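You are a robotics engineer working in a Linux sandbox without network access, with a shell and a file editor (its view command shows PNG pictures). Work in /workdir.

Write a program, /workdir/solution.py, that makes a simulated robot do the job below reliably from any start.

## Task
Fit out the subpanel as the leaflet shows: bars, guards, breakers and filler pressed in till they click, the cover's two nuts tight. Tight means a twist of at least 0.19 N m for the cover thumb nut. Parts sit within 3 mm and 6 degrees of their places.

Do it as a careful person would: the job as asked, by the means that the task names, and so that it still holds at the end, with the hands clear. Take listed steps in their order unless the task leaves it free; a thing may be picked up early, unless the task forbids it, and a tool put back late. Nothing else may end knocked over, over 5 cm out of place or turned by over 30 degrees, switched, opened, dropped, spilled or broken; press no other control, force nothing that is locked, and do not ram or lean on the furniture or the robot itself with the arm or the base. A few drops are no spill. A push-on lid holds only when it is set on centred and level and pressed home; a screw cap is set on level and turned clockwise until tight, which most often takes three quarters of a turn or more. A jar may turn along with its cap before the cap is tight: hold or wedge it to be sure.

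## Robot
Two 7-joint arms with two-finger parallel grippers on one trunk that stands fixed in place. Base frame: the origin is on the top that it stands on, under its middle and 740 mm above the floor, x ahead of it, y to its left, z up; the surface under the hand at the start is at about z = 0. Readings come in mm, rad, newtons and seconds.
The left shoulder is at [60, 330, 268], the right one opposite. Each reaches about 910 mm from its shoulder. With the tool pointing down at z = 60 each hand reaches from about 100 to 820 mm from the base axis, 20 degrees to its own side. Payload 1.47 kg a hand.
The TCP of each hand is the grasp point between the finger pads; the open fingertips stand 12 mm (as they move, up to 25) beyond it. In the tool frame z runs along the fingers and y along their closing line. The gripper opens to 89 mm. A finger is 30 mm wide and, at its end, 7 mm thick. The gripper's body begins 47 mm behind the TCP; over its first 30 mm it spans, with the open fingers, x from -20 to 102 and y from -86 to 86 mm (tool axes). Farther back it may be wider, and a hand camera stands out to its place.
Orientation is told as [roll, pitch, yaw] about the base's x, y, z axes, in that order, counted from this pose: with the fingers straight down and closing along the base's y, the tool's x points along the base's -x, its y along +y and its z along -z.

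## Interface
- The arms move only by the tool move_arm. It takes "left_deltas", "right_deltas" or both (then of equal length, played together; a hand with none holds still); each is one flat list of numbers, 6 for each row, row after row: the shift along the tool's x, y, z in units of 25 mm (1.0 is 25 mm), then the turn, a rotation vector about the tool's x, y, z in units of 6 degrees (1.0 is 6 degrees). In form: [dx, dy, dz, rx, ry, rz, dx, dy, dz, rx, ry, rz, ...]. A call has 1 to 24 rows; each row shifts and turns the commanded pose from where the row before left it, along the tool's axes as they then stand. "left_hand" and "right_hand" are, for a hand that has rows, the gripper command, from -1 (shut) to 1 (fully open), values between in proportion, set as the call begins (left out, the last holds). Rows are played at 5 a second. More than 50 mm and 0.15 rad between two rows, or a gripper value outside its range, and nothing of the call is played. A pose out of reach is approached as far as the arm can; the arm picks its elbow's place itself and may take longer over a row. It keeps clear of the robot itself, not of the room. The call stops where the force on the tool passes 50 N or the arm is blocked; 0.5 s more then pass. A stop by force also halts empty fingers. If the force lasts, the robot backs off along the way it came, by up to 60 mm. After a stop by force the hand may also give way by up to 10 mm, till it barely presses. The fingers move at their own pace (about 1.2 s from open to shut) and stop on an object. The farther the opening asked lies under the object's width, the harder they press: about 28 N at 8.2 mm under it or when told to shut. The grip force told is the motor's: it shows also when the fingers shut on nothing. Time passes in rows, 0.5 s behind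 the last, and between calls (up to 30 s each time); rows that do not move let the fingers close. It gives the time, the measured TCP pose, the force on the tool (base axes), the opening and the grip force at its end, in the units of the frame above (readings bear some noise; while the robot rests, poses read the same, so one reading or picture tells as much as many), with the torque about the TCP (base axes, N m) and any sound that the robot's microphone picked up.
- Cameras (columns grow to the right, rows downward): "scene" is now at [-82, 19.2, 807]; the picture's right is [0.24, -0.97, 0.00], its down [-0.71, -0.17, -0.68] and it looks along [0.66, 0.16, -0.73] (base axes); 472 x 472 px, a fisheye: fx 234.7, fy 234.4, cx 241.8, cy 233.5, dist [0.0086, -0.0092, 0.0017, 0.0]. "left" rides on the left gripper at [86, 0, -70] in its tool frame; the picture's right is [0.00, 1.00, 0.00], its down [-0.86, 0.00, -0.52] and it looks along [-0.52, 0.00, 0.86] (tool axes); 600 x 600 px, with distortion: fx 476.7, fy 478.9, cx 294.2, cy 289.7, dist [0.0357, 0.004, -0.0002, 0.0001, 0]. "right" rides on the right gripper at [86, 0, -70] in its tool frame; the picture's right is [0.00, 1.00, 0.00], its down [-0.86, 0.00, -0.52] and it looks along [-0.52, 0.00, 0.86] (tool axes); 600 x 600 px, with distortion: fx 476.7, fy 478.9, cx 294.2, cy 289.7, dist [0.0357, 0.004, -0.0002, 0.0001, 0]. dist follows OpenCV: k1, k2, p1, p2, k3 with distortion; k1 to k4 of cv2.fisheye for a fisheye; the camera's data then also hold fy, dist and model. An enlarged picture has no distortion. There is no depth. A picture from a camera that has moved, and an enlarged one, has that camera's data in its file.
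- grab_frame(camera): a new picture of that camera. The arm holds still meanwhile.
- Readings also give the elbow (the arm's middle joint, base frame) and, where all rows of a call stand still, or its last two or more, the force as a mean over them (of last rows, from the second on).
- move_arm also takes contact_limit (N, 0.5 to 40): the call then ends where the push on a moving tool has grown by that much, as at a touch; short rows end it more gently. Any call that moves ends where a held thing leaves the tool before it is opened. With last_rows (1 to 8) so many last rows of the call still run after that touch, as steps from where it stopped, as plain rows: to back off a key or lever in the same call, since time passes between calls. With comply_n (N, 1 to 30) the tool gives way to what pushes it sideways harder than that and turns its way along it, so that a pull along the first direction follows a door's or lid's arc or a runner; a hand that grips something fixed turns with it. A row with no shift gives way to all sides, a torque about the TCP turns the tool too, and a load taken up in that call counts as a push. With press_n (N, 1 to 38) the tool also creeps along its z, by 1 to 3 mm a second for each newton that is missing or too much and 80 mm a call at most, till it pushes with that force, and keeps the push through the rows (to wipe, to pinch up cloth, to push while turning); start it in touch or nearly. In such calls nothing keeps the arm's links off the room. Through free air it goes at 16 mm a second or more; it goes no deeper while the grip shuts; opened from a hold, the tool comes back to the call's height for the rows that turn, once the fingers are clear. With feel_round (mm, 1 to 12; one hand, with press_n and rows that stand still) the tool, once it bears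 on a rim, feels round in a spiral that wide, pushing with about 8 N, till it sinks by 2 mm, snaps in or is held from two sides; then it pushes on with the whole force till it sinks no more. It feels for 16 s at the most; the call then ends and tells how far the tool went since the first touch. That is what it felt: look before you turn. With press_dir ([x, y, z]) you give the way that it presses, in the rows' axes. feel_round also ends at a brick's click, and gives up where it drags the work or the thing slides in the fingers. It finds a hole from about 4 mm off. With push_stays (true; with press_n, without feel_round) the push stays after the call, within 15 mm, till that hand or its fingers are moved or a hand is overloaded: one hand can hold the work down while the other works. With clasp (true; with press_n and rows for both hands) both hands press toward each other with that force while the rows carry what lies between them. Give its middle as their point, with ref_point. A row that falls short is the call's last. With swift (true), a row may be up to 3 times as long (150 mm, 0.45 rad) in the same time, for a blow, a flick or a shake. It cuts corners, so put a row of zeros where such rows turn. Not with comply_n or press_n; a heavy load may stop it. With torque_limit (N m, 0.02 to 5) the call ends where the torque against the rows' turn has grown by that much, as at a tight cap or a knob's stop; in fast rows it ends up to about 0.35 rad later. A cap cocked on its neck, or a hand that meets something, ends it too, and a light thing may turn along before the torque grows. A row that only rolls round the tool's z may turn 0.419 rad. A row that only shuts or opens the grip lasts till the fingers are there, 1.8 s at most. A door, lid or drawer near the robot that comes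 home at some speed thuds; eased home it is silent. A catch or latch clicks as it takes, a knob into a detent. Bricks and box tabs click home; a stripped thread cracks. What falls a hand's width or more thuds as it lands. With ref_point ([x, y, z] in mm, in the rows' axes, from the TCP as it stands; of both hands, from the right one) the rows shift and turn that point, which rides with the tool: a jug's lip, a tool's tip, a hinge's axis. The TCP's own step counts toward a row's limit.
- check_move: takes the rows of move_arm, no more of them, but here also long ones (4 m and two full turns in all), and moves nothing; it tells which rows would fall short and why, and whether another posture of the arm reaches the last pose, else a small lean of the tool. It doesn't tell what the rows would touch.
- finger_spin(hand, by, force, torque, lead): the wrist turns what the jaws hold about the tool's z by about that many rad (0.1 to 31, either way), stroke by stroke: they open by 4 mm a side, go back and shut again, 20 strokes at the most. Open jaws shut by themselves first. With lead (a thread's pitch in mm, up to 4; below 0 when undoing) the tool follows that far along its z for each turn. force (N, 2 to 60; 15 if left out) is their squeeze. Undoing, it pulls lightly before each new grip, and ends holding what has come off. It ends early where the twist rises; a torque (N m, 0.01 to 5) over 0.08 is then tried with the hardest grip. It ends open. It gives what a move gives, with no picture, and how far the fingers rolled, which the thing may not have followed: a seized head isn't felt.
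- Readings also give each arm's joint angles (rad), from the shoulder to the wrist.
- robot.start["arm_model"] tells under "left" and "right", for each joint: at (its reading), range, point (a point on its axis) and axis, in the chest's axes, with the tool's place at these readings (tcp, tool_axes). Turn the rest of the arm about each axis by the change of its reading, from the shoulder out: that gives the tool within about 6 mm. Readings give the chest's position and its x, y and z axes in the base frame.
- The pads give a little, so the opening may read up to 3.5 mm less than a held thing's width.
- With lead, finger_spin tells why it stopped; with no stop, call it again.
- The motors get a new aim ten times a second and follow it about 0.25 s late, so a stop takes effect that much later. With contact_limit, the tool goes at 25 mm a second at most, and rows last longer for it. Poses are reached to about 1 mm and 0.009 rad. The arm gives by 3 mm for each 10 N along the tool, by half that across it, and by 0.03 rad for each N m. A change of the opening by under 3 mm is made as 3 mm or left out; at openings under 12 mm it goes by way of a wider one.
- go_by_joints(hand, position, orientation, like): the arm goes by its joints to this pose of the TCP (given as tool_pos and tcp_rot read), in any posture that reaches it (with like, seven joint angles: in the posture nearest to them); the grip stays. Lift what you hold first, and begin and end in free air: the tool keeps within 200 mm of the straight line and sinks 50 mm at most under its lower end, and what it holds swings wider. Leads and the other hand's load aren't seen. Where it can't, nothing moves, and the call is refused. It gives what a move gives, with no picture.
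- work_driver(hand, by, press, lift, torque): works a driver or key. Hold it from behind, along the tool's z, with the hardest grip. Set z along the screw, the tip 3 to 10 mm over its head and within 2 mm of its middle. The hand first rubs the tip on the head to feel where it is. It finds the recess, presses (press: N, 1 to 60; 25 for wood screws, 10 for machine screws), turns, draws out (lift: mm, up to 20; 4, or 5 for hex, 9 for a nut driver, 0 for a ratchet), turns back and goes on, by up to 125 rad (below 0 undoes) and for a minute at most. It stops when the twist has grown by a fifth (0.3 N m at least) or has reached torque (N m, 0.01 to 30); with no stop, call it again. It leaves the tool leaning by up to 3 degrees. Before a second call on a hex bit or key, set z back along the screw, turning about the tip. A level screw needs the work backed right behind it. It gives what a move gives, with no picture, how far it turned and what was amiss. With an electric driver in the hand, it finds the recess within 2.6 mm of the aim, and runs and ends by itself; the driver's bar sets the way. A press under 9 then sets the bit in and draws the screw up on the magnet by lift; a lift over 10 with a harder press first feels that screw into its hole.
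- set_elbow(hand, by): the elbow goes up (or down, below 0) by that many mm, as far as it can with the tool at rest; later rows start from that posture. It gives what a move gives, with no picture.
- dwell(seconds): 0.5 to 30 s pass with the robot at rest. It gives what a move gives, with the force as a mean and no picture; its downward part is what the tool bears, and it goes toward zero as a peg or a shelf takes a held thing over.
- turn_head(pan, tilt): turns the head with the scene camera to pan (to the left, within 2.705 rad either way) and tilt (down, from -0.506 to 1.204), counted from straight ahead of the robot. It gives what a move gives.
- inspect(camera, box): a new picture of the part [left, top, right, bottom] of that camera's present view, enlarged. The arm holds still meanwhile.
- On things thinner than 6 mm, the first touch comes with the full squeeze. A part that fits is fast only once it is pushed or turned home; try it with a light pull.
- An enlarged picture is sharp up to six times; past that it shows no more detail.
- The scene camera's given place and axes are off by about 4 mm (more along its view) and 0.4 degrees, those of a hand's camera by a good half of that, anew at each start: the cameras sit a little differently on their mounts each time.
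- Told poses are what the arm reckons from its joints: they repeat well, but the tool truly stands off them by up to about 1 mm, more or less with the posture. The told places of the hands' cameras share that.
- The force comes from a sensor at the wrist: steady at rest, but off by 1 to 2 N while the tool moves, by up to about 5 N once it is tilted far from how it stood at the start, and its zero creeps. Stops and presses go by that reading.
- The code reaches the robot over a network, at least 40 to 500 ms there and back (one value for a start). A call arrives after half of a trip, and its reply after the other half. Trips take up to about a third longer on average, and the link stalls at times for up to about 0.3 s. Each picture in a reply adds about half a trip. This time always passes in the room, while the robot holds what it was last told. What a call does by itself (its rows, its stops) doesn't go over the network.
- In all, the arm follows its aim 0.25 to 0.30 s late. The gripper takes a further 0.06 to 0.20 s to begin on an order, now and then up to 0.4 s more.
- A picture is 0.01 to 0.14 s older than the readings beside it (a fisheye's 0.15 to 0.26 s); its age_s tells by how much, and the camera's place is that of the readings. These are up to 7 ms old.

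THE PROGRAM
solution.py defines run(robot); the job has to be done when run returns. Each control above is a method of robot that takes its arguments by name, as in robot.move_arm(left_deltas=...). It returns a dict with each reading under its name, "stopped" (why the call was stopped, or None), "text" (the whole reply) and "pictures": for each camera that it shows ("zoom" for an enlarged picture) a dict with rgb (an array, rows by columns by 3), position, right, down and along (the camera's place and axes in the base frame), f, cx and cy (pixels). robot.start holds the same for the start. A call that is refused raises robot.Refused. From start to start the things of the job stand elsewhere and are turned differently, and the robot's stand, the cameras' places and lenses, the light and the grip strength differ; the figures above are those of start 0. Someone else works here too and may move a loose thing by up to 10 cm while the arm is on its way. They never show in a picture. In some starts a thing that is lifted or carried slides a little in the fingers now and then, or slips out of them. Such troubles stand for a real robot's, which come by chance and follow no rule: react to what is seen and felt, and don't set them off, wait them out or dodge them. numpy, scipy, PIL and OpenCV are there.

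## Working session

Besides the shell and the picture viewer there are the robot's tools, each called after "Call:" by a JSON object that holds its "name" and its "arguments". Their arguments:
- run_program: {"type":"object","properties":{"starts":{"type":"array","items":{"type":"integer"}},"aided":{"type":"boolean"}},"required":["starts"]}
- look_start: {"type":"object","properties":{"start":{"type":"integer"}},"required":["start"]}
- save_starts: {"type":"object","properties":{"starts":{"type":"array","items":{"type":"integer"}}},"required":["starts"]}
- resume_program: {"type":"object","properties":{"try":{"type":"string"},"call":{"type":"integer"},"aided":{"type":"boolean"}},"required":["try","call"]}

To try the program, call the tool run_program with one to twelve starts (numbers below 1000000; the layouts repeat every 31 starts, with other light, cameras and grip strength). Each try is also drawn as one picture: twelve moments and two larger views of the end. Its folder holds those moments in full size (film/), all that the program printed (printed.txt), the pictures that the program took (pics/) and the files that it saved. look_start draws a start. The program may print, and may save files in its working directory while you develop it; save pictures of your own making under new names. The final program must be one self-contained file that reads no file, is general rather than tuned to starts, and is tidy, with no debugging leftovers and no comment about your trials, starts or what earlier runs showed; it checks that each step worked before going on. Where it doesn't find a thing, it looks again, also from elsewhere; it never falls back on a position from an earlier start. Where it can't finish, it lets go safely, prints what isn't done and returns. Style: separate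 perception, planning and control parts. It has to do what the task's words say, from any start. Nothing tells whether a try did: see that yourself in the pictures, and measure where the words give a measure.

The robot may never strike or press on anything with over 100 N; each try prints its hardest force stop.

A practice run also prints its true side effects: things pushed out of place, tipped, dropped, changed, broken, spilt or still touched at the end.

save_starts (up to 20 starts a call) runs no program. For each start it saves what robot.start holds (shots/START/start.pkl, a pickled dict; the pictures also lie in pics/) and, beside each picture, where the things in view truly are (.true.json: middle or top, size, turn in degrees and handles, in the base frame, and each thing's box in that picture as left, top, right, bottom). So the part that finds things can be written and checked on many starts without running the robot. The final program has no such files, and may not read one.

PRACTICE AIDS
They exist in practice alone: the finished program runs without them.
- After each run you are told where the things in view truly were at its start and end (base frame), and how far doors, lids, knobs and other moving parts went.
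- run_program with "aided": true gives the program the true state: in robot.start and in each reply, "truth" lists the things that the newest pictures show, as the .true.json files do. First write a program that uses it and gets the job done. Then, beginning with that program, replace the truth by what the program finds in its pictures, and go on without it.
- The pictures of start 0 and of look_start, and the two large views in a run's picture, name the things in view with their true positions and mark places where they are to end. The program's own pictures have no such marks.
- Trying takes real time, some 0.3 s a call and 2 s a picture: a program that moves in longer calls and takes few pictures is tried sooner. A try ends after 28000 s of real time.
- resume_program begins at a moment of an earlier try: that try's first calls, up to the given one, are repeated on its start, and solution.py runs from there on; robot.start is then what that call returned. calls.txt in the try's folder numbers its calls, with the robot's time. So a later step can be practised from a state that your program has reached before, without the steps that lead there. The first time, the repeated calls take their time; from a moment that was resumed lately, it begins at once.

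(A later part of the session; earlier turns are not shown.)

```bash
cd /workdir && cat src/d_scene.py
```

```text
# =============================================================================
# Perception, part 2: which things lie where on the mat
# =============================================================================

TINTS = np.array([[1 / 3, 1 / 3, 1 / 3], [-0.85, 1, -0.15], [0, 1, -1]], np.float32).T  # lightness, green, yellow

# How each paint differs from the mat beside it, and by how much that varies, in the tints above
PAINTS = {
    "dark": ((-0.46, -0.18, -0.19), (0.28, 0.05, 0.08)),
    "steel": ((-0.4, -0.17, -0.2), (0.4, 0.05, 0.08)),
    "grey": ((0.52, -0.16, -0.21), (0.2, 0.05, 0.07)),
    "white": ((0.78, -0.16, -0.17), (0.25, 0.05, 0.07)),
    "silver": ((0.45, -0.14, -0.19), (0.4, 0.07, 0.08)),
    "brass": ((0.12, -0.24, 0.52), (0.4, 0.07, 0.14)),
    "yellow": ((0.25, -0.14, 0.92), (0.35, 0.06, 0.27)),
    "button": ((0.1, -0.15, 0.4), (0.5, 0.08, 0.4)),
    "blue": ((0.0, 0.12, -0.72), (0.3, 0.12, 0.15)),
    "red": ((-0.12, -0.93, -0.1), (0.3, 0.2, 0.1)),
}
MAT = np.array([4.5, 0.09, 0.31])  # roughly: each camera's own figure is found from here


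def paint_cost(paint, colour, trust_in_light=1.0):
    middle, spread = PAINTS[paint]
    return float(((colour - middle) / spread) ** 2 @ (trust_in_light, 1, 1))


def first(entry):
    return entry[0]


class Thing:
    def __init__(self, kind, T, loose=True):
        self.kind, self.pose, self.loose = kind, T, loose

    @property
    def middle(self):
        return apply(self.pose, self.kind.middle)


def telltale(view, kind, T):
    """For a bar: 1 if its top in this pose shows the row of screws, -1 if it is bare, 0 if it is out of sight."""
    if kind not in BARS:
        return 0.0
    screws, eye, ramp = round(kind.shape.high[0] / 7), apply(inverse(T), view.pose[:3, 3]), unit(np.arange(28) - 13.5)[:, None]
    ripples = []
    for y, z in itertools.product((-3, 0, 3), (16.4, 17)):
        line = np.array([(x, y, 17) for x in np.arange(0.25 - 7 * screws, 7 * screws, 0.5)])
        points = apply(T, line + (z - 17) * Z)
        pixels = view.project(points)
        seen = view.inside(pixels) & ~view.blocked(points, (kind.shape, T)) & ~kind.shape.hides(eye, line, -0.1)
        rows = view.sample(pixels).reshape(screws, 28, 3)[seen.reshape(screws, 28).all(1)]  # one row for each screw
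        if len(rows) > 1:
            rows = rows - rows.mean(1, keepdims=True) - ramp * (rows * ramp).sum(1, keepdims=True)
            ripples.append(((rows.sum(0) ** 2).sum() - (rows ** 2).sum()) / (28 * len(rows) * (len(rows) - 1)))
    return float(np.clip(math.sqrt(max(0, *ripples)) / 0.015 - 2, -1, 1)) if ripples else 0.0


class Finder:
    """Explains what a picture shows against the mat, by the outlines, edges and colours of things."""

    def __init__(self, view, mat):
        self.view = view
        colour = np.log(cv2.GaussianBlur(view.rgb.astype(np.float32), (0, 0), 0.8) + 8) @ TINTS
        some = colour[::4, ::4].reshape(-1, 3)
        for _ in range(5):
            alike = (np.abs(some - mat) < (9, 0.07, 0.14)).all(1)
            if alike.mean() > 0.15:
                mat = np.median(some[alike], 0)
        self.mat, self.colour = mat, colour - mat
        self.glare = (view.rgb.max(2) >= 245) & (self.colour[..., 0] > 0.45)
        self.bare = (np.hypot(self.colour[..., 1] / 0.085, self.colour[..., 2] / 0.17) < 1) & ~self.glare
        self.hidden = np.pad(np.zeros(np.subtract(self.bare.shape, 4), bool), 2, constant_values=True)
        for shape, T in view.blockers:
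            self.hidden |= view.outline(shape.solids, T, 5)
        self.bare &= ~self.hidden
        self.filled = np.where(self.bare, -1, ~self.hidden).astype(np.float32)  # 1: a thing, -1: the mat, 0: can't tell

    def scale(self, point):
        """Pixels for each mm at this point."""
        return self.view.f / max(apply(inverse(self.view.pose), point)[2], 50)

    def explain(self, thing, margin=3.0):
        covered = self.view.outline(thing.kind.shape.solids, thing.pose, 1 + margin * self.scale(thing.middle))
        self.filled[covered & (self.filled > 0)] = 0

    def guesses(self, kind, rest, at, yaws=None):
        """(score, pose) of the two ways in which a thing near this pixel would fill its outline best."""
        view, height = self.view, apply(rest, kind.middle)[2]
        spot = view.ground(at, height)
        cell = max(1.4, kind.radius / 24) * self.scale(spot)
        half = 48 if kind.radius > 25 else 24
        grid = np.mgrid[-half:half, -half:half].T * cell + at
        window = view.sample(grid, cv2.blur(self.filled, (math.ceil(cell),) * 2)) * view.inside(grid, 0)
        spectrum = cv2.dft(window.astype(np.float32))
        if yaws is None:
            yaws = np.arange(0, 2 * math.pi / (kind.repeat if rest[2, 2] > 0.9 else 1) - 1e-3, 10 * DEG)
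        solids, scores, poses, reach = kind.shape.solids[:8], [], [], round(0.45 * half)
        corners, ends = apply(rest, np.vstack(solids)), np.cumsum([len(solid) for solid in solids])[:-1]
        for yaw in yaws:
            inside = np.zeros(window.shape, np.uint8)
            for outline in np.split((view.project(apply(flat(*spot[:2], yaw), corners)) - at) / cell + half, ends):
                fill(inside, outline)
            kernel = (1.5 * inside - 0.5 * widen(inside, 3)).astype(np.float32)
            score = cv2.idft(cv2.mulSpectrums(spectrum, cv2.dft(kernel), 0, conjB=True), flags=cv2.DFT_SCALE | cv2.DFT_REAL_OUTPUT)
            _, best, _, where = cv2.minMaxLoc(np.roll(score, reach, (0, 1))[:2 * reach + 1, :2 * reach + 1])
            scores.append(best / max(np.abs(kernel).sum(), 1))
            poses.append(flat(*view.ground(at + (np.array(where) - reach) * cell, height)[:2], yaw) @ rest)
        peaks = np.nonzero((scores >= np.roll(scores, 1)) & (scores >= np.roll(scores, -1)))[0]
        return sorted(((scores[k], poses[k]) for k in peaks), key=first, reverse=True)[:2]

    def shares(self, kind, T):
        """What share of a thing's outline shows something, shows the mat, and spills over its border."""
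        view, scale = self.view, self.scale(apply(T, kind.middle))
        inside = view.outline(kind.shape.solids, T)
        core = widen(inside, -1 - 0.7 * scale) > 0
        ring = (widen(inside, 2 + 3.5 * scale) > 0) & (widen(inside, 1 + 1.2 * scale) == 0)
        in_view = view.inside(view.project(apply(T, kind.shape.middle))).mean()
        if not core.any() or not ring.any():
            return 0.0, 0.0, 0.0
        return in_view * (self.filled[core] > 0).mean(), in_view * self.bare[core].mean(), (self.filled[ring] > 0).mean()

    def colours(self, kind, T):
        """The colour that each paint of a thing shows, against the mat round it."""
        view = self.view
        labels = np.zeros(view.size[::-1], np.uint8)
        far = [-norm(apply(T, solid.mean(0)) - view.pose[:3, 3]) for solid in kind.shape.solids]
        for k in np.argsort(far):
            fill(labels, view.project(apply(T, kind.shape.solids[k])), 1 + kind.paints.index(kind.paints[k]))
        near = (widen(labels, 12) > 0) & self.bare
        light = np.percentile(self.colour[near, 0], 70) if near.any() else 0.0
        colours = {}
        for paint in set(kind.paints):
            k = kind.paints.index(paint)
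            rows, columns = np.nonzero((widen(labels == 1 + k, -1) > 0) & ~self.glare)
            pixels = np.transpose([columns, rows])[::1 + len(rows) // 100]
            pixels = pixels[~view.blocked(view.ground(pixels, apply(T, kind.shape.solids[k].mean(0))[2]), (kind.shape, T))]
            if len(pixels) >= 6:
                colours[paint] = np.median(self.colour[pixels[:, 1], pixels[:, 0]], 0) - (light, 0, 0)
        return colours

    def discord(self, kind, T):
        """How badly the colours suit such a thing."""
        return min(20.0, sum(min(paint_cost(paint, colour), 14) for paint, colour in self.colours(kind, T).items()))

    def best_sort(self, kind, T, bias=0.0):
        """The kind, among those of this shape, that the colours suit best."""
        sorts = SLIM_BREAKERS if kind in SLIM_BREAKERS else [kind]
        return min(sorts, key=lambda sort: self.discord(sort, T) - bias * (sort is kind))

    def rate(self, kind, T, reach=4.0):
        """Fits a thing that rests on the table near this pose; gives (merit, thing)."""
        T, match = fit_on_table([self.view], kind, T, reach)
        shown, bare, spill = self.shares(kind, T)
        merit = match.support - 2 * bare - 0.7 * spill - 0.02 * self.discord(kind, T) - 2 * max(0, 0.7 - shown)
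        return merit + 0.1 * telltale(self.view, kind, T), Thing(kind, T)

    def identify(self, at, kinds, likely=(), most=6):
        """(merit, thing) for what lies at this pixel, or None. likely: (kind, rest number) pairs besides the usual."""
        half = max(3, round(5 * self.scale(self.view.ground(at))))
        patch = tuple(slice(max(0, int(k) - half), max(0, int(k)) + half) for k in at[::-1])
        if self.glare[patch].mean() < 0.3:
            colour = np.median(self.colour[patch], (0, 1))
            kinds = [kind for kind in kinds if min(paint_cost(paint, colour, 0.2) for paint in kind.paints) < 20]
        ways = [(kind, number) for kind in kinds for number in range(len(kind.rests))]
        rated = []
        for odd in (False, True):
            guesses = [(score, kind, T) for kind, number in ways if odd == (number >= kind.usual and (kind, number) not in likely)
                       for score, T in self.guesses(kind, kind.rests[number], at) if score > 0.4]
            guesses = [(score - 0.01 * self.discord(kind, T), kind, T) for score, kind, T in sorted(guesses, key=first, reverse=True)[:4 * most]]
            guesses.sort(key=first, reverse=True)
            for score, kind, T in guesses[:most]:
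                if score > guesses[0][0] - 0.15:
                    merit, thing = self.rate(kind, T)
                    rated.append((merit - 0.12 * odd, thing))
            if rated and max(map(first, rated)) > 0.3:
                break
        if not rated:
            return None
        best = max(rated, key=first)[1]
        kind = self.best_sort(best.kind, best.pose)
        return max((self.rate(kind, best.pose @ flip) for flip in [np.eye(4)] + kind.flips), key=first)


def fit_on_table(views, kind, T, reach=0.0):
    """The pose, slid and turned on the table, in which a thing lies best on the pictures' edges."""
    middle = apply(T, kind.middle)
    start = shift(-middle[0], -middle[1]) @ T

    def placed(x):
        return flat(middle[0] + x[0], middle[1] + x[1], x[2]) @ start
    size = max(reach, 2.0)
    match = Match([(view, kind.shape, lambda x, back=inverse(view.pose): back @ placed(x)) for view in views],
                  (size, size, size / kind.radius if kind.repeat < 24 or abs(T[2, 2]) < 0.9 else 1e-4))
    if reach:
        match.search(reach, 500)
    return placed(match.refine().x), match


CELL = 2.0
CORNER = np.array([-200.0, -900.0])
CELLS = np.mgrid[:500, :1000].transpose(1, 2, 0) * CELL + CORNER  # the x and y of each cell of the maps


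def cells(points):
    """The index into the maps of the cells under these points."""
    index = np.rint((np.asarray(points)[..., :2] - CORNER) / CELL).astype(int)
    return np.clip(index[..., 0], 0, 499), np.clip(index[..., 1], 0, 999)


def stamp(grid, points, value=1):
    fill(grid, ((np.asarray(points)[:, :2] - CORNER) / CELL)[:, ::-1], value)


def blobs(mask):
    """(area in square mm, mask) of each connected patch of a map."""
    count, labels, stats, _ = cv2.connectedComponentsWithStats(mask.astype(np.uint8))
    return [(stats[k, cv2.CC_STAT_AREA] * CELL ** 2, labels == k) for k in range(1, count)]


class World:
    """What is known of the table: its things, where the mat was seen, and what is there but unexplained."""

    def __init__(self, columns):
        self.things, self.box, self.mats = list(columns), None, {}
        self.fitted = []  # the things that sit in the box
        self.clear, self.strange, self.table = np.zeros((3,) + CELLS.shape[:2], bool)

    def of_kind(self, kind):
        return [thing for thing in self.things if thing.kind is kind and thing.loose]

    @staticmethod
    def on_mat(thing):
        return apply(thing.pose, thing.kind.shape.corners)[:, 2].min() < 3

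    def read(self, view):
        """Notes where a picture shows the mat, and gives its finder."""
        finder = Finder(view, self.mats.get(view.camera, MAT))
        self.mats[view.camera] = finder.mat
        self.clear |= self._spread(view, finder.bare) > 0.9
        solid = [patch for area, patch in blobs(widen(self.clear, -5)) if area > 6000]
        if solid:
            table = np.zeros(self.table.shape, np.uint8)
            stamp(table, CELLS[np.any(solid, 0)])
            self.table = widen(table, 5) > 0
        return finder

    @staticmethod
    def _spread(view, image):
        """An image of the picture's size, laid out on the table."""
        pixels = view.project(np.dstack([CELLS, np.zeros(CELLS.shape[:2])]))
        return view.sample(pixels, image.astype(np.float32)) * view.inside(pixels)

    def prepare(self, finder, but=None):
        """Leaves in a finder only what is on the table and is not a known thing; gives each pixel's place."""
        view = finder.view
        ground = view.ground(np.mgrid[:view.size[0], :view.size[1]].T)
        finder.filled[~self.table[cells(ground)]] = 0
        for thing in self.things:
            if thing is not but:
                finder.explain(thing, 3 if thing.kind in PARTS + [BOX, COVER] else 12)
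        return ground

    @staticmethod
    def _seeds(finder, ground, thinnest, area=True):
        """(pixel, radius in mm) of the thickest unexplained patches, one after the other."""
        view = finder.view
        size = ((ground - view.pose[:3, 3]) @ view.pose[:3, 2]) / view.f
        todo = (area & (size < 2.5)).astype(np.uint8)
        for _ in range(40):
            todo[finder.filled <= 0] = 0
            _, radius, _, at = cv2.minMaxLoc((cv2.distanceTransform(todo, cv2.DIST_L2, 3) * size).astype(np.float32))
            if radius < thinnest:
                return
            yield np.array(at, float), radius
            cv2.circle(todo, at, round(max(1.6 * radius, 14) / size[at[::-1]]), 0, -1)

    def find_large(self, kind, finders, near=None):
        """Looks for the box, the cover or (near a given pose) the leaflet; adds it if it is found."""
        guesses, yaws = [], None if near is None else heading(near[:, 0]) + np.arange(-10, 11, 5) * DEG
        for finder in finders:
            seeds = [at for at, _ in itertools.islice(self._seeds(finder, self.prepare(finder), 25), 6)]
            for at in seeds if near is None else [finder.view.project(apply(near, kind.middle))]:
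                if finder.view.inside(at, -200):
                    guesses += [(score, T, finder) for score, T in finder.guesses(kind, kind.rests[0], at, yaws)[:1]]
        rated = []
        for _, rough, finder in sorted(guesses, key=first, reverse=True)[:3]:
            for _, T in finder.guesses(kind, kind.rests[0], finder.view.project(apply(rough, kind.middle)), yaws):
                T, match = fit_on_table([finder.view], kind, fit_on_table([finder.view], kind, T, 20)[0], 4)
                _, bare, spill = finder.shares(kind, T)
                rated.append((match.support - 2 * bare - 0.3 * spill, Thing(kind, T, loose=kind is COVER)))
        merit, thing = max(rated, key=first, default=(0, None))
        if merit < 0.15:
            return None
        self.things.append(thing)
        return thing

    def station(self, points):
        """Which points lie where this job's parts belong: beside the box and not at the next job."""
        return apply(inverse(self.box.pose), points)[..., 0] < 380

    def update(self, finder, closer=None):
        """Forgets the things that a picture shows to be gone; closer(point) gives an enlarged view of what is new."""
        view, inland = finder.view, widen(self.table, -8) > 0
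        for thing in [thing for thing in self.things if thing.loose and self.on_mat(thing)]:
            shown, bare, _ = finder.shares(thing.kind, thing.pose)
            if bare > 0.3:
                self.things.remove(thing)
            elif shown + bare > 0.85 and finder.scale(thing.middle) > 0.9:
                T, match = fit_on_table([view], thing.kind, thing.pose, 5)
                if match.support > 0.3:
                    thing.pose = T
                elif bare > 0.08:
                    self.things.remove(thing)
        if closer and not any(thing.kind is COVER for thing in self.things):
            self.find_large(COVER, [finder])
        ground = self.prepare(finder)
        for at, radius in self._seeds(finder, ground, 4, self.station(ground) & inland[cells(ground)]) if closer else ():
            point = view.ground(at, 10)
            near = self.enlarged(closer(point)) if radius < 45 else None
            found = near and near.identify(near.view.project(point), PARTS)
            if found and found[0] > (0.22 if norm(at - view.centre) < 70 else 0.42):
                self.things.append(found[1])
                finder.explain(found[1])
        shown = self._spread(view, ~finder.hidden) > 0.9
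        self.strange[shown] = (widen(widen(self._spread(view, finder.filled) > 0.9, -2), 2) > 0)[shown]
        self.strange &= inland

    def forget(self, point, radius):
        """Takes the mat round a point as unseen."""
        self.clear &= norm(CELLS - point[:2]) > radius

    def enlarged(self, view, but=None):
        finder = Finder(view, self.mats[view.camera])
        self.prepare(finder, but)
        return finder

    def unexplored(self, visited):
        """The middle of the place that is most likely to hold a part not yet found, or None."""
        covered = np.zeros(self.clear.shape, np.uint8)
        for thing in self.things:
            stamp(covered, apply(thing.pose, thing.kind.shape.corners))
        spots = np.dstack([CELLS, np.zeros(CELLS.shape[:2])])
        todo = (widen(self.table, -8) > 0) & self.station(spots) & (widen(covered, 3) == 0)
        for spot in visited:
            todo &= norm(spots - spot) > 70
        for mask in (self.strange & todo, ~self.clear & todo):
            mask = widen(mask, -3)
            if mask.any():
                return spots[np.unravel_index((cv2.blur(mask.astype(np.float32), (90, 90)) * mask).argmax(), mask.shape)]
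        return None


def calibrate(views, things):
    """Corrects the box's pose and finds a camera's mount, from pictures of the box and the things in it."""
    centre = things[0].pose

    def moved(x):
        return centre @ flat(*x[:3]) @ inverse(centre)
    match = Match([(view, thing.kind.shape, lambda x, view=view, T=thing.pose: inverse(view.told @ nudge(x[3:])) @ moved(x) @ T)
                   for view in views for thing in things], (5, 5, 0.02, 2, 2, 3, 0.004, 0.004, 0.004))
    match.search(12).search(3).refine((0.8, 0.5, 0.3, 0.3))
    return moved(match.x), nudge(match.x[3:]), match


def fit_in_hand(view, kind, held, reach):
    """The pose in the tool's frame of a thing that may have slid and turned between the pads."""
    back = inverse(view.pose) @ view.tool

    def slid(x):
        return about_pads(nudge(x)) @ held
    match = Match([(view, kind.shape, lambda x: back @ slid(x))], np.multiply((1, 0.15, 1, 0.006, 0.03, 0.006), reach / 2))
    return slid(match.search(reach).refine().x), match


def fit_near(view, things, about, spread, reach):
    """The shift by which things stand off their poses, all together, as seen near a point."""
    back, about = inverse(view.pose), pose(about)

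    def moved(x):
        return about @ nudge(x) @ inverse(about)
    match = Match([(view, thing.kind.shape, lambda x, T=thing.pose: back @ moved(x) @ T) for thing in things], spread)
    return moved(match.search(reach).refine().x), match


def fit_lying(view, kind, T, reach):
    """How well a thing that lies near this pose fits the picture, and the shift by which it does."""
    spread = np.multiply((1, 1, 0, 0, 0, 1 / kind.radius if kind is not NUT else 1e-4), reach / 2) + (0, 0, 0.8, 0.003, 0.003, 0)
    change, match = fit_near(view, [Thing(kind, T)], apply(T, kind.middle), spread, reach)
    return match.support + 0.1 * telltale(view, kind, change @ T), change


def fit_box(view, things, about):
    return fit_near(view, things, about, (1.0, 1.0, 0.7, 0.003, 0.003, 0.004), 3)
```

```bash
cd /workdir && cat src/e_kinematics.py src/f_planner.py
```

```text
# =============================================================================
# Planning, part 1: the arms' kinematics
# =============================================================================

FINGERS_DOWN = np.diag([-1.0, 1.0, -1.0])  # the tool's axes at zero roll, pitch and yaw


def tool_pose(position, angles):
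    return pose(position, Rotation.from_euler("xyz", angles).as_matrix() @ FINGERS_DOWN)


def tool_angles(T):
    R = T[:3, :3] @ FINGERS_DOWN
    yaw = math.atan2(R[1, 0], R[0, 0])
    rest = flat(0, 0, -yaw)[:3, :3] @ R
    return [math.atan2(-rest[1, 2], rest[1, 1]), math.atan2(-rest[2, 0], rest[0, 0]), yaw]


class Kinematics:
    def __init__(self, start, side):
        model, chest = start["arm_model"][side], np.array(start["chest position"])
        self.zero = np.array(model["at"])
        self.low, self.high = np.array(model["range"]).T + [[0.06], [-0.06]]
        self.points, self.axes = np.array(model["point"]) + chest, unit(np.array(model["axis"]))
        self.tool = pose(np.array(model["tcp"]) + chest, Rotation.from_matrix(np.transpose(model["tool_axes"])).as_matrix())
        self.base, self.sense = self.points[0, :2], np.sign(self.axes[0, 2])
        self.cross = np.array([np.cross(np.eye(3), axis) for axis in self.axes])

    def forward(self, joints):
        """Tool poses, and each joint's point and axis, for rows of joint angles."""
        angles = np.atleast_2d(joints) - self.zero
        rotation, offset = np.tile(np.eye(3), (len(angles), 1, 1)), np.zeros((len(angles), 3))
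        points, axes = [], []
        for angle, point, axis, cross in zip(angles.T[..., None, None], self.points, self.axes, self.cross):
            points.append(rotation @ point + offset)
            axes.append(rotation @ axis)
            rotation = rotation @ (np.eye(3) + np.sin(angle) * cross + (1 - np.cos(angle)) * (cross @ cross))
            offset = points[-1] - rotation @ point
        tools = np.tile(np.eye(4), (len(angles), 1, 1))
        tools[:, :3, :3], tools[:, :3, 3] = rotation @ self.tool[:3, :3], rotation @ self.tool[:3, 3] + offset
        return tools, np.stack(points, 1), np.stack(axes, 1)

    def spine(self, joints):
        """Points along the middle of the forearm, and of the wrist."""
        tools, points, axes = self.forward(joints)
        back = axes[:, 4] * np.sign(((points[:, 3] - points[:, 4]) * axes[:, 4]).sum(1))[:, None]
        return (points[:, 4, None] + np.arange(0, 301, 50)[:, None] * back[:, None],
                tools[:, None, :3, 3] - np.arange(165, 260, 45)[:, None] * tools[:, None, :3, 2])

    def upright_posture(self, goals):
        """A first guess with the elbow up and the arm in one plane."""
        wrist = goals[:, :2, 3] - 250 * goals[:, :2, 2] - self.base
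        swing = np.arctan2(wrist[:, 1], wrist[:, 0])
        yaw = np.arctan2(goals[:, 1, 0] + goals[:, 0, 1], goals[:, 0, 0] - goals[:, 1, 1])
        joints = np.tile([0, 0.2, 0, 1.9, 0, 1.05, 0], (len(goals), 1))
        joints[:, 0], joints[:, 6] = self.sense * swing, -self.sense * wrap(yaw - swing)
        return joints

    def solve(self, goals, seeds=None, rounds=40, elbow_up=True):
        """Joint angles for tool poses, and whether they reach them."""
        goals = np.reshape(goals, (-1, 4, 4))
        joints = self.upright_posture(goals) if seeds is None else np.broadcast_to(seeds, (len(goals), 7))
        for left in range(rounds, -1, -1):
            tools, points, axes = self.forward(joints)
            twist = Rotation.from_matrix(goals[:, :3, :3] @ tools[:, :3, :3].transpose(0, 2, 1)).as_rotvec()
            error = np.hstack([(goals[:, :3, 3] - tools[:, :3, 3]) / 300, twist])
            if not left:
                return joints, norm(error) < 0.002
            slopes = np.concatenate([np.cross(axes, tools[:, None, :3, 3] - points) / 300, axes], 2)
            solver = slopes @ np.linalg.inv(slopes.transpose(0, 2, 1) @ slopes + 1e-3 * np.eye(6))
            drift = joints * [0, 0, -0.4, 0, 0, 0, 0] * (elbow_up and left > 8)
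            step = drift + np.einsum("nij,nj->ni", solver, error - np.einsum("nij,ni->nj", slopes, drift))
            step *= np.minimum(1, 0.35 / np.maximum(np.abs(step).max(1, keepdims=True), 1e-9))
            joints = np.clip(joints + step, self.low, self.high)



# =============================================================================
# Planning, part 2: room for the gripper, grips, places to turn a part over, routes
# =============================================================================

Move = namedtuple("Move", "side grip opening goal final")  # goal: the thing's pose when it is let go
Route = namedtuple("Route", "lift waypoints")  # straight up to lift, then by the joints through (pose, joints)

TRUNK = 68  # how near to the axis of an arm's trunk the robot lets a gripper come

# Postures to try, counted from the upright one: with the wrist rolled, with the wrist flipped outward, with the elbow out
POSTURES = np.array([[0] * 7] + [[s * swing, lean, s * roll, fold, s * twist, bend, s * spin] for swing, lean, roll, fold, twist, bend, spin in (
    (0, 0, 0, 0, 0.9, 0, 0), (0.9, -0.5, -0.7, 0.9, 2.6, -1.65, -2.6), (-0.63, -0.9, 0.9, 0.9, 0.6, 0, -0.54)) for s in (1, -1)])


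@functools.cache
def gripper_points(*widths):
    """Points on the fingers, and on the rest of the gripper, at these openings."""
    return (surface([solid for width in widths for solid in fingers(width)], 5),
            surface([solid for width in widths for solid in hand(width)], 12))


@functools.cache
def gripper_hull(width):
    """Fewer points, for the room that the robot keeps round its gripper."""
    return surface(fingers(width) + hand(max(width, 55)), 22)


@functools.cache
def skin(kind):
    return surface(kind.shape.solids, 10)


def swept(load):
    """Points in the tool's frame that a held thing may take up if it turns a little between the pads."""
    return np.vstack([apply(about_pads(turn(Y, angle)) @ load.pose, skin(load.kind)) for angle in (-0.22, 0, 0.22)])


class Relief:
    """The height of whatever stands on each cell of the table."""

    def __init__(self, world, but=None):
        self.height = np.zeros(world.clear.shape, np.float32)
        layers = []
        for thing in world.things:
            for solid in thing.kind.shape.solids if thing is not but else ():
                corners = apply(thing.pose, solid)
                top = corners[:, 2].max()
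                if thing.kind in (LEAFLET, MAST):  # these slant
                    cloud = (corners[:, None] + np.linspace(0, 1, 60)[:, None, None, None] * (corners - corners[:, None])).reshape(-1, 3)
                    layers += [(z, cloud[cloud[:, 2] > z - 15]) for z in np.arange(top, 0, -15)]
                else:
                    layers.append((top, corners))
        for top, corners in sorted(layers, key=first):
            stamp(self.height, corners, float(top))
        for area, patch in blobs(world.strange):
            self.height[patch] = np.maximum(self.height[patch], 280 if area > 25000 else 100 if area > 6000 else 75 if area > 900 else 20)
        self.widened = {}

    def over(self, points, margin):
        """How high each point is over everything within margin mm of it sideways."""
        if margin not in self.widened:
            self.widened[margin] = widen(self.height, margin / CELL)
        return points[..., 2] - self.widened[margin][cells(points)]

    def admits(self, tools, widths, sideways=2, below=2):
        """For each tool pose: whether the gripper, at these openings, keeps so far beside or over everything."""
        free = np.ones(len(tools), bool)
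        for stride in (16, 1):
            for points, more in zip(gripper_points(*widths), (0, 4)):
                for some in np.array_split(np.nonzero(free)[0], 1 + free.sum() // (400 * stride)):
                    free[some] = self.over(apply_each(tools[some], points[::stride]), sideways + more).min(1) > below + more
        return free


@functools.cache
def all_grips(kind):
    """Every way to pinch such a thing: arrays of tool poses, widths, firmness and a number for each direction."""
    tools, widths, firmness = [], [], []
    weight = np.average([solid.mean(0) for solid in kind.shape.solids], 0, [ConvexHull(solid).volume for solid in kind.shape.solids])
    for (axis, solid), angle in itertools.product(kind.pinches, np.arange(48) * 7.5 * DEG):
        low, high, across = solid.min(0), solid.max(0), np.eye(3)[axis]
        middle, width = (low + high) / 2, high[axis] - low[axis]
        if width > WIDEST - 10:
            continue
        face = np.stack(np.meshgrid(*[[0] if k == axis else np.arange(-half + 1.5, half - 1, 1.5)
                                      for k, half in enumerate((high - low) / 2)]), -1).reshape(-1, 3)
        ahead = apply(turn(across, angle), np.roll(across, 1))
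        aside = np.cross(across, ahead)
        u, v, centre = face @ aside, face @ ahead, (weight - middle) @ np.transpose([aside, ahead])
        offsets, depths = np.arange(-45, 46, 2.5), v.min() + np.arange(3, 36, 1.5)
        beside, within = (np.abs(u - offsets[:, None]) < PAD - 1) * 1.0, (v < depths[:, None]).T * 1.0
        count = np.maximum(beside @ within, 1e-3)
        lever = np.hypot(beside * u @ within / count - centre[0], beside * v @ within / count - centre[1])
        firm = np.log(np.minimum(count * 2.25, 300) / 300) - lever / 80
        i, j = np.nonzero(count * 2.25 > 40)
        for s in SIDES:
            some = np.tile(pose(rotation=np.transpose([s * aside, s * across, ahead])), (len(i), 1, 1)).astype(np.float32)
            some[:, :3, 3] = middle + offsets[i, None] * aside + (depths[j, None] - fingertip(width)) * ahead
            tools.append(some)
            widths.append(np.full(len(i), width))
            firmness.append(firm[i, j])
    if kind is NUT:  # it can be pinched from any side
        rolls = np.float32(kind.twins[:12:2])
        tools, widths, firmness = [roll @ some for roll in rolls for some in tools], widths * len(rolls), firmness * len(rolls)
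    family = [np.full(len(some), number) for number, some in enumerate(tools)]
    return [np.concatenate(values) for values in (tools, widths, firmness, family)]


def lowest_point(T, grips, widths):
    """How high over the table the gripper's lowest corner is, for grips on a thing in this pose."""
    heights = np.zeros(len(grips))
    for width in np.unique(widths):
        corners = np.vstack(fingers(width) + [solid + (0, 0, 3) for solid in hand(min(width + 14, WIDEST))])
        up = T[2] @ grips[widths == width]
        heights[widths == width] = (up[:, :3] @ corners[ConvexHull(corners).vertices].T).min(1) + up[:, 3]
    return heights


def grip_number(kind, number):
    tools, widths, _, _ = all_grips(kind)
    return Grip(pose(tools[number, :3, 3], Rotation.from_matrix(tools[number, :3, :3]).as_matrix()), float(widths[number]))


@functools.cache
def fits_round(kind, up, number, opening):
    """Whether the open gripper slides down past a thing that lies with this side up, and then shuts on the right faces."""
    grip = grip_number(kind, number)
    outside, nearly_shut = (apply(grip.tool, points) for points in (np.vstack(gripper_points(opening)), gripper_points(grip.width + 6)[0]))
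    outside = outside[norm(np.cross(outside - kind.middle, up)) < kind.radius + 5]
    return not (kind.shape.hides(1e5 * np.array(up), outside, 2.5).any() or kind.shape.holds(nearly_shut, 2.0).any())


class Planner:
    def __init__(self, start, world):
        self.world, self.arms = world, {side: Kinematics(start, side) for side in ("left", "right")}
        self.refused = []  # (side, tool pose) that the robot would not or could not take

    # ---- reach

    def link_room(self, side, joints, relief):
        """How far the forearm and the wrist could sink."""
        forearm, wrist = self.arms[side].spine(joints)
        return np.minimum(relief.over(forearm, 56).min(1) - 62, relief.over(wrist, 46).min(1) - 52)

    def self_room(self, side, joints, width):
        """How far the forearm, the wrist and the gripper keep from the mast and from the trunks of both arms."""
        arm, other = self.arms[side], next(arm for name, arm in self.arms.items() if name != side)
        tools, pivots, axes = arm.forward(joints)
        shoulder = (pivots[:, 1] - 50 * axes[:, 1])[:, None]  # the housing that stands out beside the upper arm
        room = []
        for points, radius in ((np.hstack(arm.spine(joints)), 50), (apply_each(tools, gripper_hull(width)), 0)):
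            mast = np.hypot(points[..., 0] + (points[..., 2] - 85) / 9, points[..., 1]) - 40
            trunk = norm(points[..., :2] - other.base) - np.interp(points[..., 2] + radius, (150, 200), (TRUNK, 105))
            own = np.hypot(norm(points[..., :2] - arm.base), np.maximum(0, points[..., 2] - 268)) - (54 if radius else TRUNK)
            room.append(np.min([mast, trunk, own, norm(points - shoulder) - (56 if radius else 72)], (0, 2)) - radius)
        return np.minimum(*room)

    def off_trunks(self, tools, width):
        """How much nearer to the arms' trunks the robot would let the gripper come."""
        room = np.full(len(tools), np.inf)
        for arm in self.arms.values():
            near = norm(tools[:, :2, 3] - arm.base) < 250
            room[near] = norm(apply_each(tools[near], gripper_hull(width))[..., :2] - arm.base).min(1) - TRUNK
        return room

    def reach(self, side, tools, relief, width, rise=70):
        """Joint angles for tool poses, and how awkward each is: infinite if the arm can't go there and rise from there."""
        arm, tools = self.arms[side], np.reshape(tools, (-1, 4, 4))
        best, least = np.zeros((len(tools), 7)), np.full(len(tools), np.inf)
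        radius = norm(tools[:, :2, 3] - 150 * tools[:, :2, 2] - arm.base)
        for change in POSTURES:
            flipped = abs(change[4]) > 2
            todo = np.nonzero((least > 1.0) & (radius < 290) if flipped else np.isinf(least) & (radius < 760))[0]
            if not len(todo):
                continue
            joints, low_ok = arm.solve(tools[todo], wrap(arm.upright_posture(tools[todo]) + change), 30, not change[2])
            above, high_ok = arm.solve(raised(tools[todo], rise), joints, 8, False)
            spare = np.minimum(*(np.minimum(q - arm.low, arm.high - q).min(1) for q in (joints, above)))
            bent = np.minimum(np.abs(joints[:, 5]), np.abs(above[:, 5]))
            room = np.minimum(self.self_room(side, joints, width), self.self_room(side, above, width))
            good = low_ok & high_ok & (np.abs(above - joints).max(1) < 0.8) & (spare > 0.005)
            good &= (room > 0) & (self.link_room(side, joints, relief) > 0)
            cost = 3 * np.maximum(0, [0.4 - bent, 0.3 - spare, 0.9 - joints[:, 3], 0.5 - room / 60]).sum(0) + 0.4 * flipped
            better = good & (cost < least[todo])
            best[todo[better]], least[todo[better]] = joints[better], cost[better]
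        for other, T in self.refused:
            alike = (norm(tools[:, :3, 3] - T[:3, 3]) < (40 if norm(T[:2, 3] - arm.base) > 200 else 4)) & (np.abs(tools[:, :3, :3] - T[:3, :3]).max((1, 2)) < 0.1)
            least[alike & (other == side)] = np.inf
        return best, least

    def viewpoints(self, side, point, distance, joints, tilts=(0.0, 0.35, 0.6)):
        """Tool poses from which the hand's camera looks at a point, the handiest first."""
        relief, tools, costs = Relief(self.world), [], []
        for tilt, yaw in itertools.product(tilts, np.arange(12) * 30 * DEG):
            tool = hanging((0, 0, 0), yaw, 0.5434 - tilt)
            camera = tool @ CAMERA
            tools.append(pose(point - distance * camera[:3, 2] - camera[:3, 3]) @ tool)
            costs.append(2 * (tilt - tilts[0]) ** 2)
        tools = np.array(tools)
        postures, awkward = self.reach(side, tools, relief, WIDEST, 20)
        costs = costs + awkward + 0.1 * norm(postures - joints)
        eyes = (tools @ CAMERA)[:, None, :3, 3]
        in_sight = relief.over(point + np.linspace(0.3, 1, 30)[:, None] * (eyes - point), 30).min(1) > 0
        costs = np.where(relief.admits(tools, (WIDEST,), 12, 17), costs + 3 * ~in_sight, np.inf)
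        return [tools[k] for k in np.argsort(costs) if np.isfinite(costs[k])]

    def nearest_sides(self, point):
        return sorted(self.arms, key=lambda side: norm(point[:2] - self.arms[side].base) - 250 * (side == "left"))

    # ---- routes

    def shaft(self, side, tool, joints, width):
        """The poses straight over this one that the arm can rise through, with their joint angles."""
        tools = np.array([raised(tool, by) for by in range(0, 400, 10)])
        postures, ok = self.arms[side].solve(tools, joints, 14, False)
        room = self.self_room(side, postures, width)
        ok &= (room > min(0, room[0]) - 1) & (np.abs(np.diff(postures, axis=0, prepend=postures[:1])).max(1) < 0.25)
        return list(zip(tools, postures))[:1 + np.cumprod(ok[1:]).sum()]

    def stages(self, side, a, b):
        """Cuts a move by the joints into pieces that keep the tool near a straight line; gives their ends."""
        path = self.arms[side].forward(np.linspace(a, b, 9))[0][:, :3, 3]
        straight = norm(path - np.linspace(path[0], path[-1], 9)).max() < 120 and path[:, 2].min() > path[(0, -1), 2].min() - 25
        if straight and np.abs(b - a)[:6].max() < 1.5:
            return [b]
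        halfway = max((a + share * (b - a) for share in (0.5, 0.38, 0.62, 0.25, 0.75)), key=lambda joints: min(abs(joints[5]), 0.35))
        return self.stages(side, a, halfway) + self.stages(side, halfway, b)

    def route(self, side, tool, joints, goal, width, load=None, may_rise=True):
        """A way from a pose to somewhere straight over the goal; load: a held thing, with its pose in the tool's frame."""
        relief, arm, width = Relief(self.world), self.arms[side], 5 * round(width / 5)
        cloud = np.vstack(gripper_points(min(width + 4, WIDEST)) + ((swept(load),) if load else ()))

        def headroom(postures):
            points = apply_each(arm.forward(postures)[0], cloud)
            return np.min([relief.over(points, 14).min(1) - 15, self.link_room(side, postures, relief) - 5,
                           self.self_room(side, postures, width) - 10], 0)

        def free(a, b):
            room = headroom(np.linspace(a, b, 4 + int(np.abs(b - a).max() / 0.05)))
            return room.min() >= min(0, room[0], room[-1]) - 1

        def lifted(shaft, height):
            points = apply(shaft[0][0], cloud)
            by = max(height - points[:, 2].min(), min(130 - points[:, 2].min(), 20 - relief.over(points, 14).min()))
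            return shaft[int(np.clip(math.ceil(by / 10), 0, len(shaft) - 1))]

        targets = [target[0] for target, awkward in (self.reach(side, goal, relief, width, rise) for rise in (70, 20)) if np.isfinite(awkward[0])]
        if not targets:
            return None
        up, down = self.shaft(side, tool, joints, width)[:None if may_rise else 1], self.shaft(side, goal, targets[0], width)
        for height in (80, 125, 180, 250, 320):
            (start, a), (end, b) = lifted(up, height), lifted(down, height)
            detours = [] if height < 125 else [
                np.array([(1 - share) * a[0] + share * b[0], shoulder, 0, elbow, 0, 1.0, (1 - roll) * a[6] + roll * b[6]])
                for shoulder, elbow in ((0.0, 2.0), (-0.3, 2.0), (0.1, 1.5)) for share, roll in ((0.5, 0.5), (0, 0), (1, 1), (0, 1), (1, 0))]
            for path in [[a, b]] + [[a, via, b] for via in detours]:
                if all(free(p, q) for p, q in zip(path, path[1:])):
                    stages = [stage for p, q in zip(path, path[1:]) for stage in self.stages(side, p, q)]
                    return Route(start, list(zip(list(arm.forward(stages)[0][:-1]) + [end], stages)))
        return None

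    # ---- moves

    def final_moves(self, kind, T, step, relief):
        """Grips that take a part from where it lies straight to its seat, the best first."""
        seat, found = self.world.box.pose @ step.seat, []
        twins = kind.twins[:len(kind.twins) // 2] if kind is NUT else kind.twins
        grips = [(twin, grip, number) for number, grip in enumerate(step.grips) for twin in twins]
        picks = np.array([T @ twin @ grip.tool for twin, grip, _ in grips])
        sets = np.array([seat @ grip.tool for grip in step.grips])
        width = step.grips[0].width
        crowded = relief.over(apply_each(sets, gripper_points(width)[1]), 4).min(1) < 2
        for extra, side in itertools.product((14, 8), self.arms):
            opening = max(width + extra, 18)
            usable = np.nonzero(relief.admits(picks, (width, opening), 4 if extra > 8 else 2))[0]
            if len(usable):
                before, pick_cost = self.reach(side, picks[usable], relief, opening)
                after, set_cost = self.reach(side, sets, relief, width + 6)
                for k, posture, cost in zip(usable, before, pick_cost):
                    twin, grip, number = grips[k]
                    cost += set_cost[number] + 0.08 * norm(after[number] - posture) + norm(grip.tool[:2, 3]) / 40
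                    if np.isfinite(cost) and not crowded[number]:
                        move = Move(side, Grip(twin @ grip.tool, width), opening, seat @ inverse(twin), True)
                        found.append((cost + (extra < 14) + 0.5 * (side == "right"), move))
        return [move for _, move in sorted(found, key=first)]

    def pickable(self, kind, T, rest, relief):
        """(cost, side, grip, opening) for grips that can take a thing where it lies and set it down in this rest."""
        tools, widths, firmness, family = all_grips(kind)
        at_pick, at_rest = T[2] @ tools, rest[2] @ tools
        keep = np.nonzero((at_pick[:, 2] < 0.01) & (at_rest[:, 2] < 0.01) & (np.abs(at_pick[:, 1]) < 0.6) & (np.abs(at_rest[:, 1]) < 0.1))[0]
        spare = np.minimum(*(lowest_point(P, tools[keep], widths[keep]) for P in (T, rest)))
        keep, spare = keep[spare > 2.5], spare[spare > 2.5]
        costs = -firmness[keep] - 0.05 * np.minimum(spare, 8) + 0.25 * (2 + at_pick[keep, 2] + at_rest[keep, 2]) ** 2
        order = np.argsort(costs)
        order = order[np.unique(np.column_stack([family[keep[order]], np.floor(tools[keep[order], :3, 3] / 5)]), axis=0, return_index=True)[1]]
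        keep, costs, options = keep[order], costs[order], []
        ups, served = [tuple(P[2, :3].round(2)) for P in (T, rest)], set()
        for width, extra in itertools.product(np.unique(widths[keep]).tolist(), (14, 8)):
            opening, found = min(width + extra, WIDEST), []
            some = np.nonzero((widths[keep] == width) & ~np.isin(family[keep], list(served)))[0]
            some = some[relief.admits(T @ tools[keep[some]], (width, opening), 4 if extra > 8 else 2)]
            aside = self.off_trunks(T @ tools[keep[some]], opening)
            some, cost = some[aside > 0], (costs[some] + np.maximum(0, 1 - aside / 15) + 0.4 * (extra < 14))[aside > 0]
            tries = Counter()
            for k in np.argsort(cost):
                number = keep[some[k]]
                tries[family[number]] += 1
                if family[number] not in served and tries[family[number]] < 25 and all(fits_round(kind, up, number, opening) for up in ups):
                    served.add(family[number])
                    found.append((cost[k], grip_number(kind, number)))
            for side in self.arms if found else ():
                _, awkward = self.reach(side, [T @ grip.tool for _, grip in found], relief, opening)
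                options += [(cost + 0.5 * more + 0.6 * (side == "right"), side, grip, opening)
                            for (cost, grip), more in zip(found, awkward) if np.isfinite(more)]
        return sorted(options, key=first)

    def places(self, side, kind, rest, grip, opening, near, relief):
        """Poses in this rest, on bare mat, in which the held thing can be set down; the best first."""
        world, base = self.world, self.arms[side].base
        held = rest @ grip.tool
        footprint = norm(apply(rest, kind.shape.corners)[:, :2]).max()
        bare = (world.clear | (relief.height == 0) & ~world.strange & (norm(CELLS - near[:2]) < kind.radius)) & (relief.height == 0)
        free = cv2.distanceTransform((widen(widen(bare, 2), -2) & world.table).astype(np.uint8), cv2.DIST_L2, 5)[::8, ::8] * CELL - footprint
        spots = np.dstack([CELLS[::8, ::8], np.zeros(free.shape)])
        distance = norm(spots[..., :2] - base)
        usable = (free > 15) & (distance > 220) & (distance < 720) & (spots[..., 0] > 120) & world.station(spots)
        usable &= widen(world.table, -(footprint + 35) / CELL)[::8, ::8] > 0
        spots, free, distance = spots[usable], free[usable], distance[usable]
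        costs = (norm(spots - near) + norm(spots - world.box.pose[:3, 3])) / 700
        costs += np.maximum(0, [(45 - free) / 30, (distance - 600) / 150, (300 - distance) / 100, (280 - spots[:, 0]) / 120]).sum(0)
        yaws = np.arange(24) * 15 * DEG
        costs = costs[:, None] + np.zeros(len(yaws))
        if held[2, 2] > -0.75:  # a tool that lies nearly level has to point away from the shoulder
            turned = np.abs(wrap(heading(held[:3, 2]) + yaws - np.arctan2(*(spots[:, :2] - base).T[::-1])[:, None]))
            costs += np.where((turned < 110 * DEG) & (distance[:, None] > 330), np.maximum(0, 520 - distance[:, None]) / 150, np.inf)
        order = np.argsort(costs, None)[:np.isfinite(costs).sum()]
        for batch in np.array_split(order, 1 + len(order) // 500) if len(order) else ():
            i, j = np.unravel_index(batch, costs.shape)
            goals = np.array([flat(*spots[a, :2], yaws[b]) for a, b in zip(i, j)]) @ rest
            roomy = np.nonzero(relief.admits(goals @ grip.tool, (grip.width, opening), 8))[0]
            if len(roomy):
                _, awkward = self.reach(side, goals[roomy] @ grip.tool, relief, opening)
                for k in np.argsort(costs[i, j][roomy] + awkward)[:np.isfinite(awkward).sum()]:
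                    yield goals[roomy[k]]

    def moves(self, thing, step):
        """First moves of the ways to bring a part to its seat, the shortest ways first."""
        kind, relief = thing.kind, Relief(self.world, thing)
        rests = {tuple((rest @ twin)[2, :3].round()): (number, rest @ twin)
                 for number, rest in enumerate(kind.rests) for twin in kind.twins[::-(-len(kind.twins) // 4)]}.values()
        failures = Counter()  # how often a rest has led nowhere with so many moves left

        @functools.cache
        def options(key):
            T = np.reshape(key, (4, 4))
            found = [(cost + 0.3 * (number > 0) + 0.3 * (number == kind.rest_of(T)), number, rest, *way)
                     for number, rest in rests for cost, *way in self.pickable(kind, T, rest, relief)[:6]]
            return sorted(found, key=first)

        def search(T, left):
            if not left:
                yield from self.final_moves(kind, T, step, relief)
                return
            patience = 24 if left == 1 else 3
            for _, number, rest, side, grip, opening in options(tuple(T.flat)):
                tried, places = [], self.places(side, kind, rest, grip, opening, apply(T, kind.middle), relief)
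                for goal in places if failures[number, left] < patience else ():
                    if failures[number, left] >= patience or len(tried) >= patience / 2:
                        break
                    if all(norm(goal[:3, 3] - other[:3, 3]) > 80 or np.abs(goal - other)[:3, :3].max() > 0.4 for other in tried):
                        tried.append(goal)
                        if next(search(goal, left - 1), None):
                            yield Move(side, grip, opening, goal, False)
                        else:
                            failures[number, left] += 1

        for detours in range(4):
            yield from search(thing.pose, detours)
```

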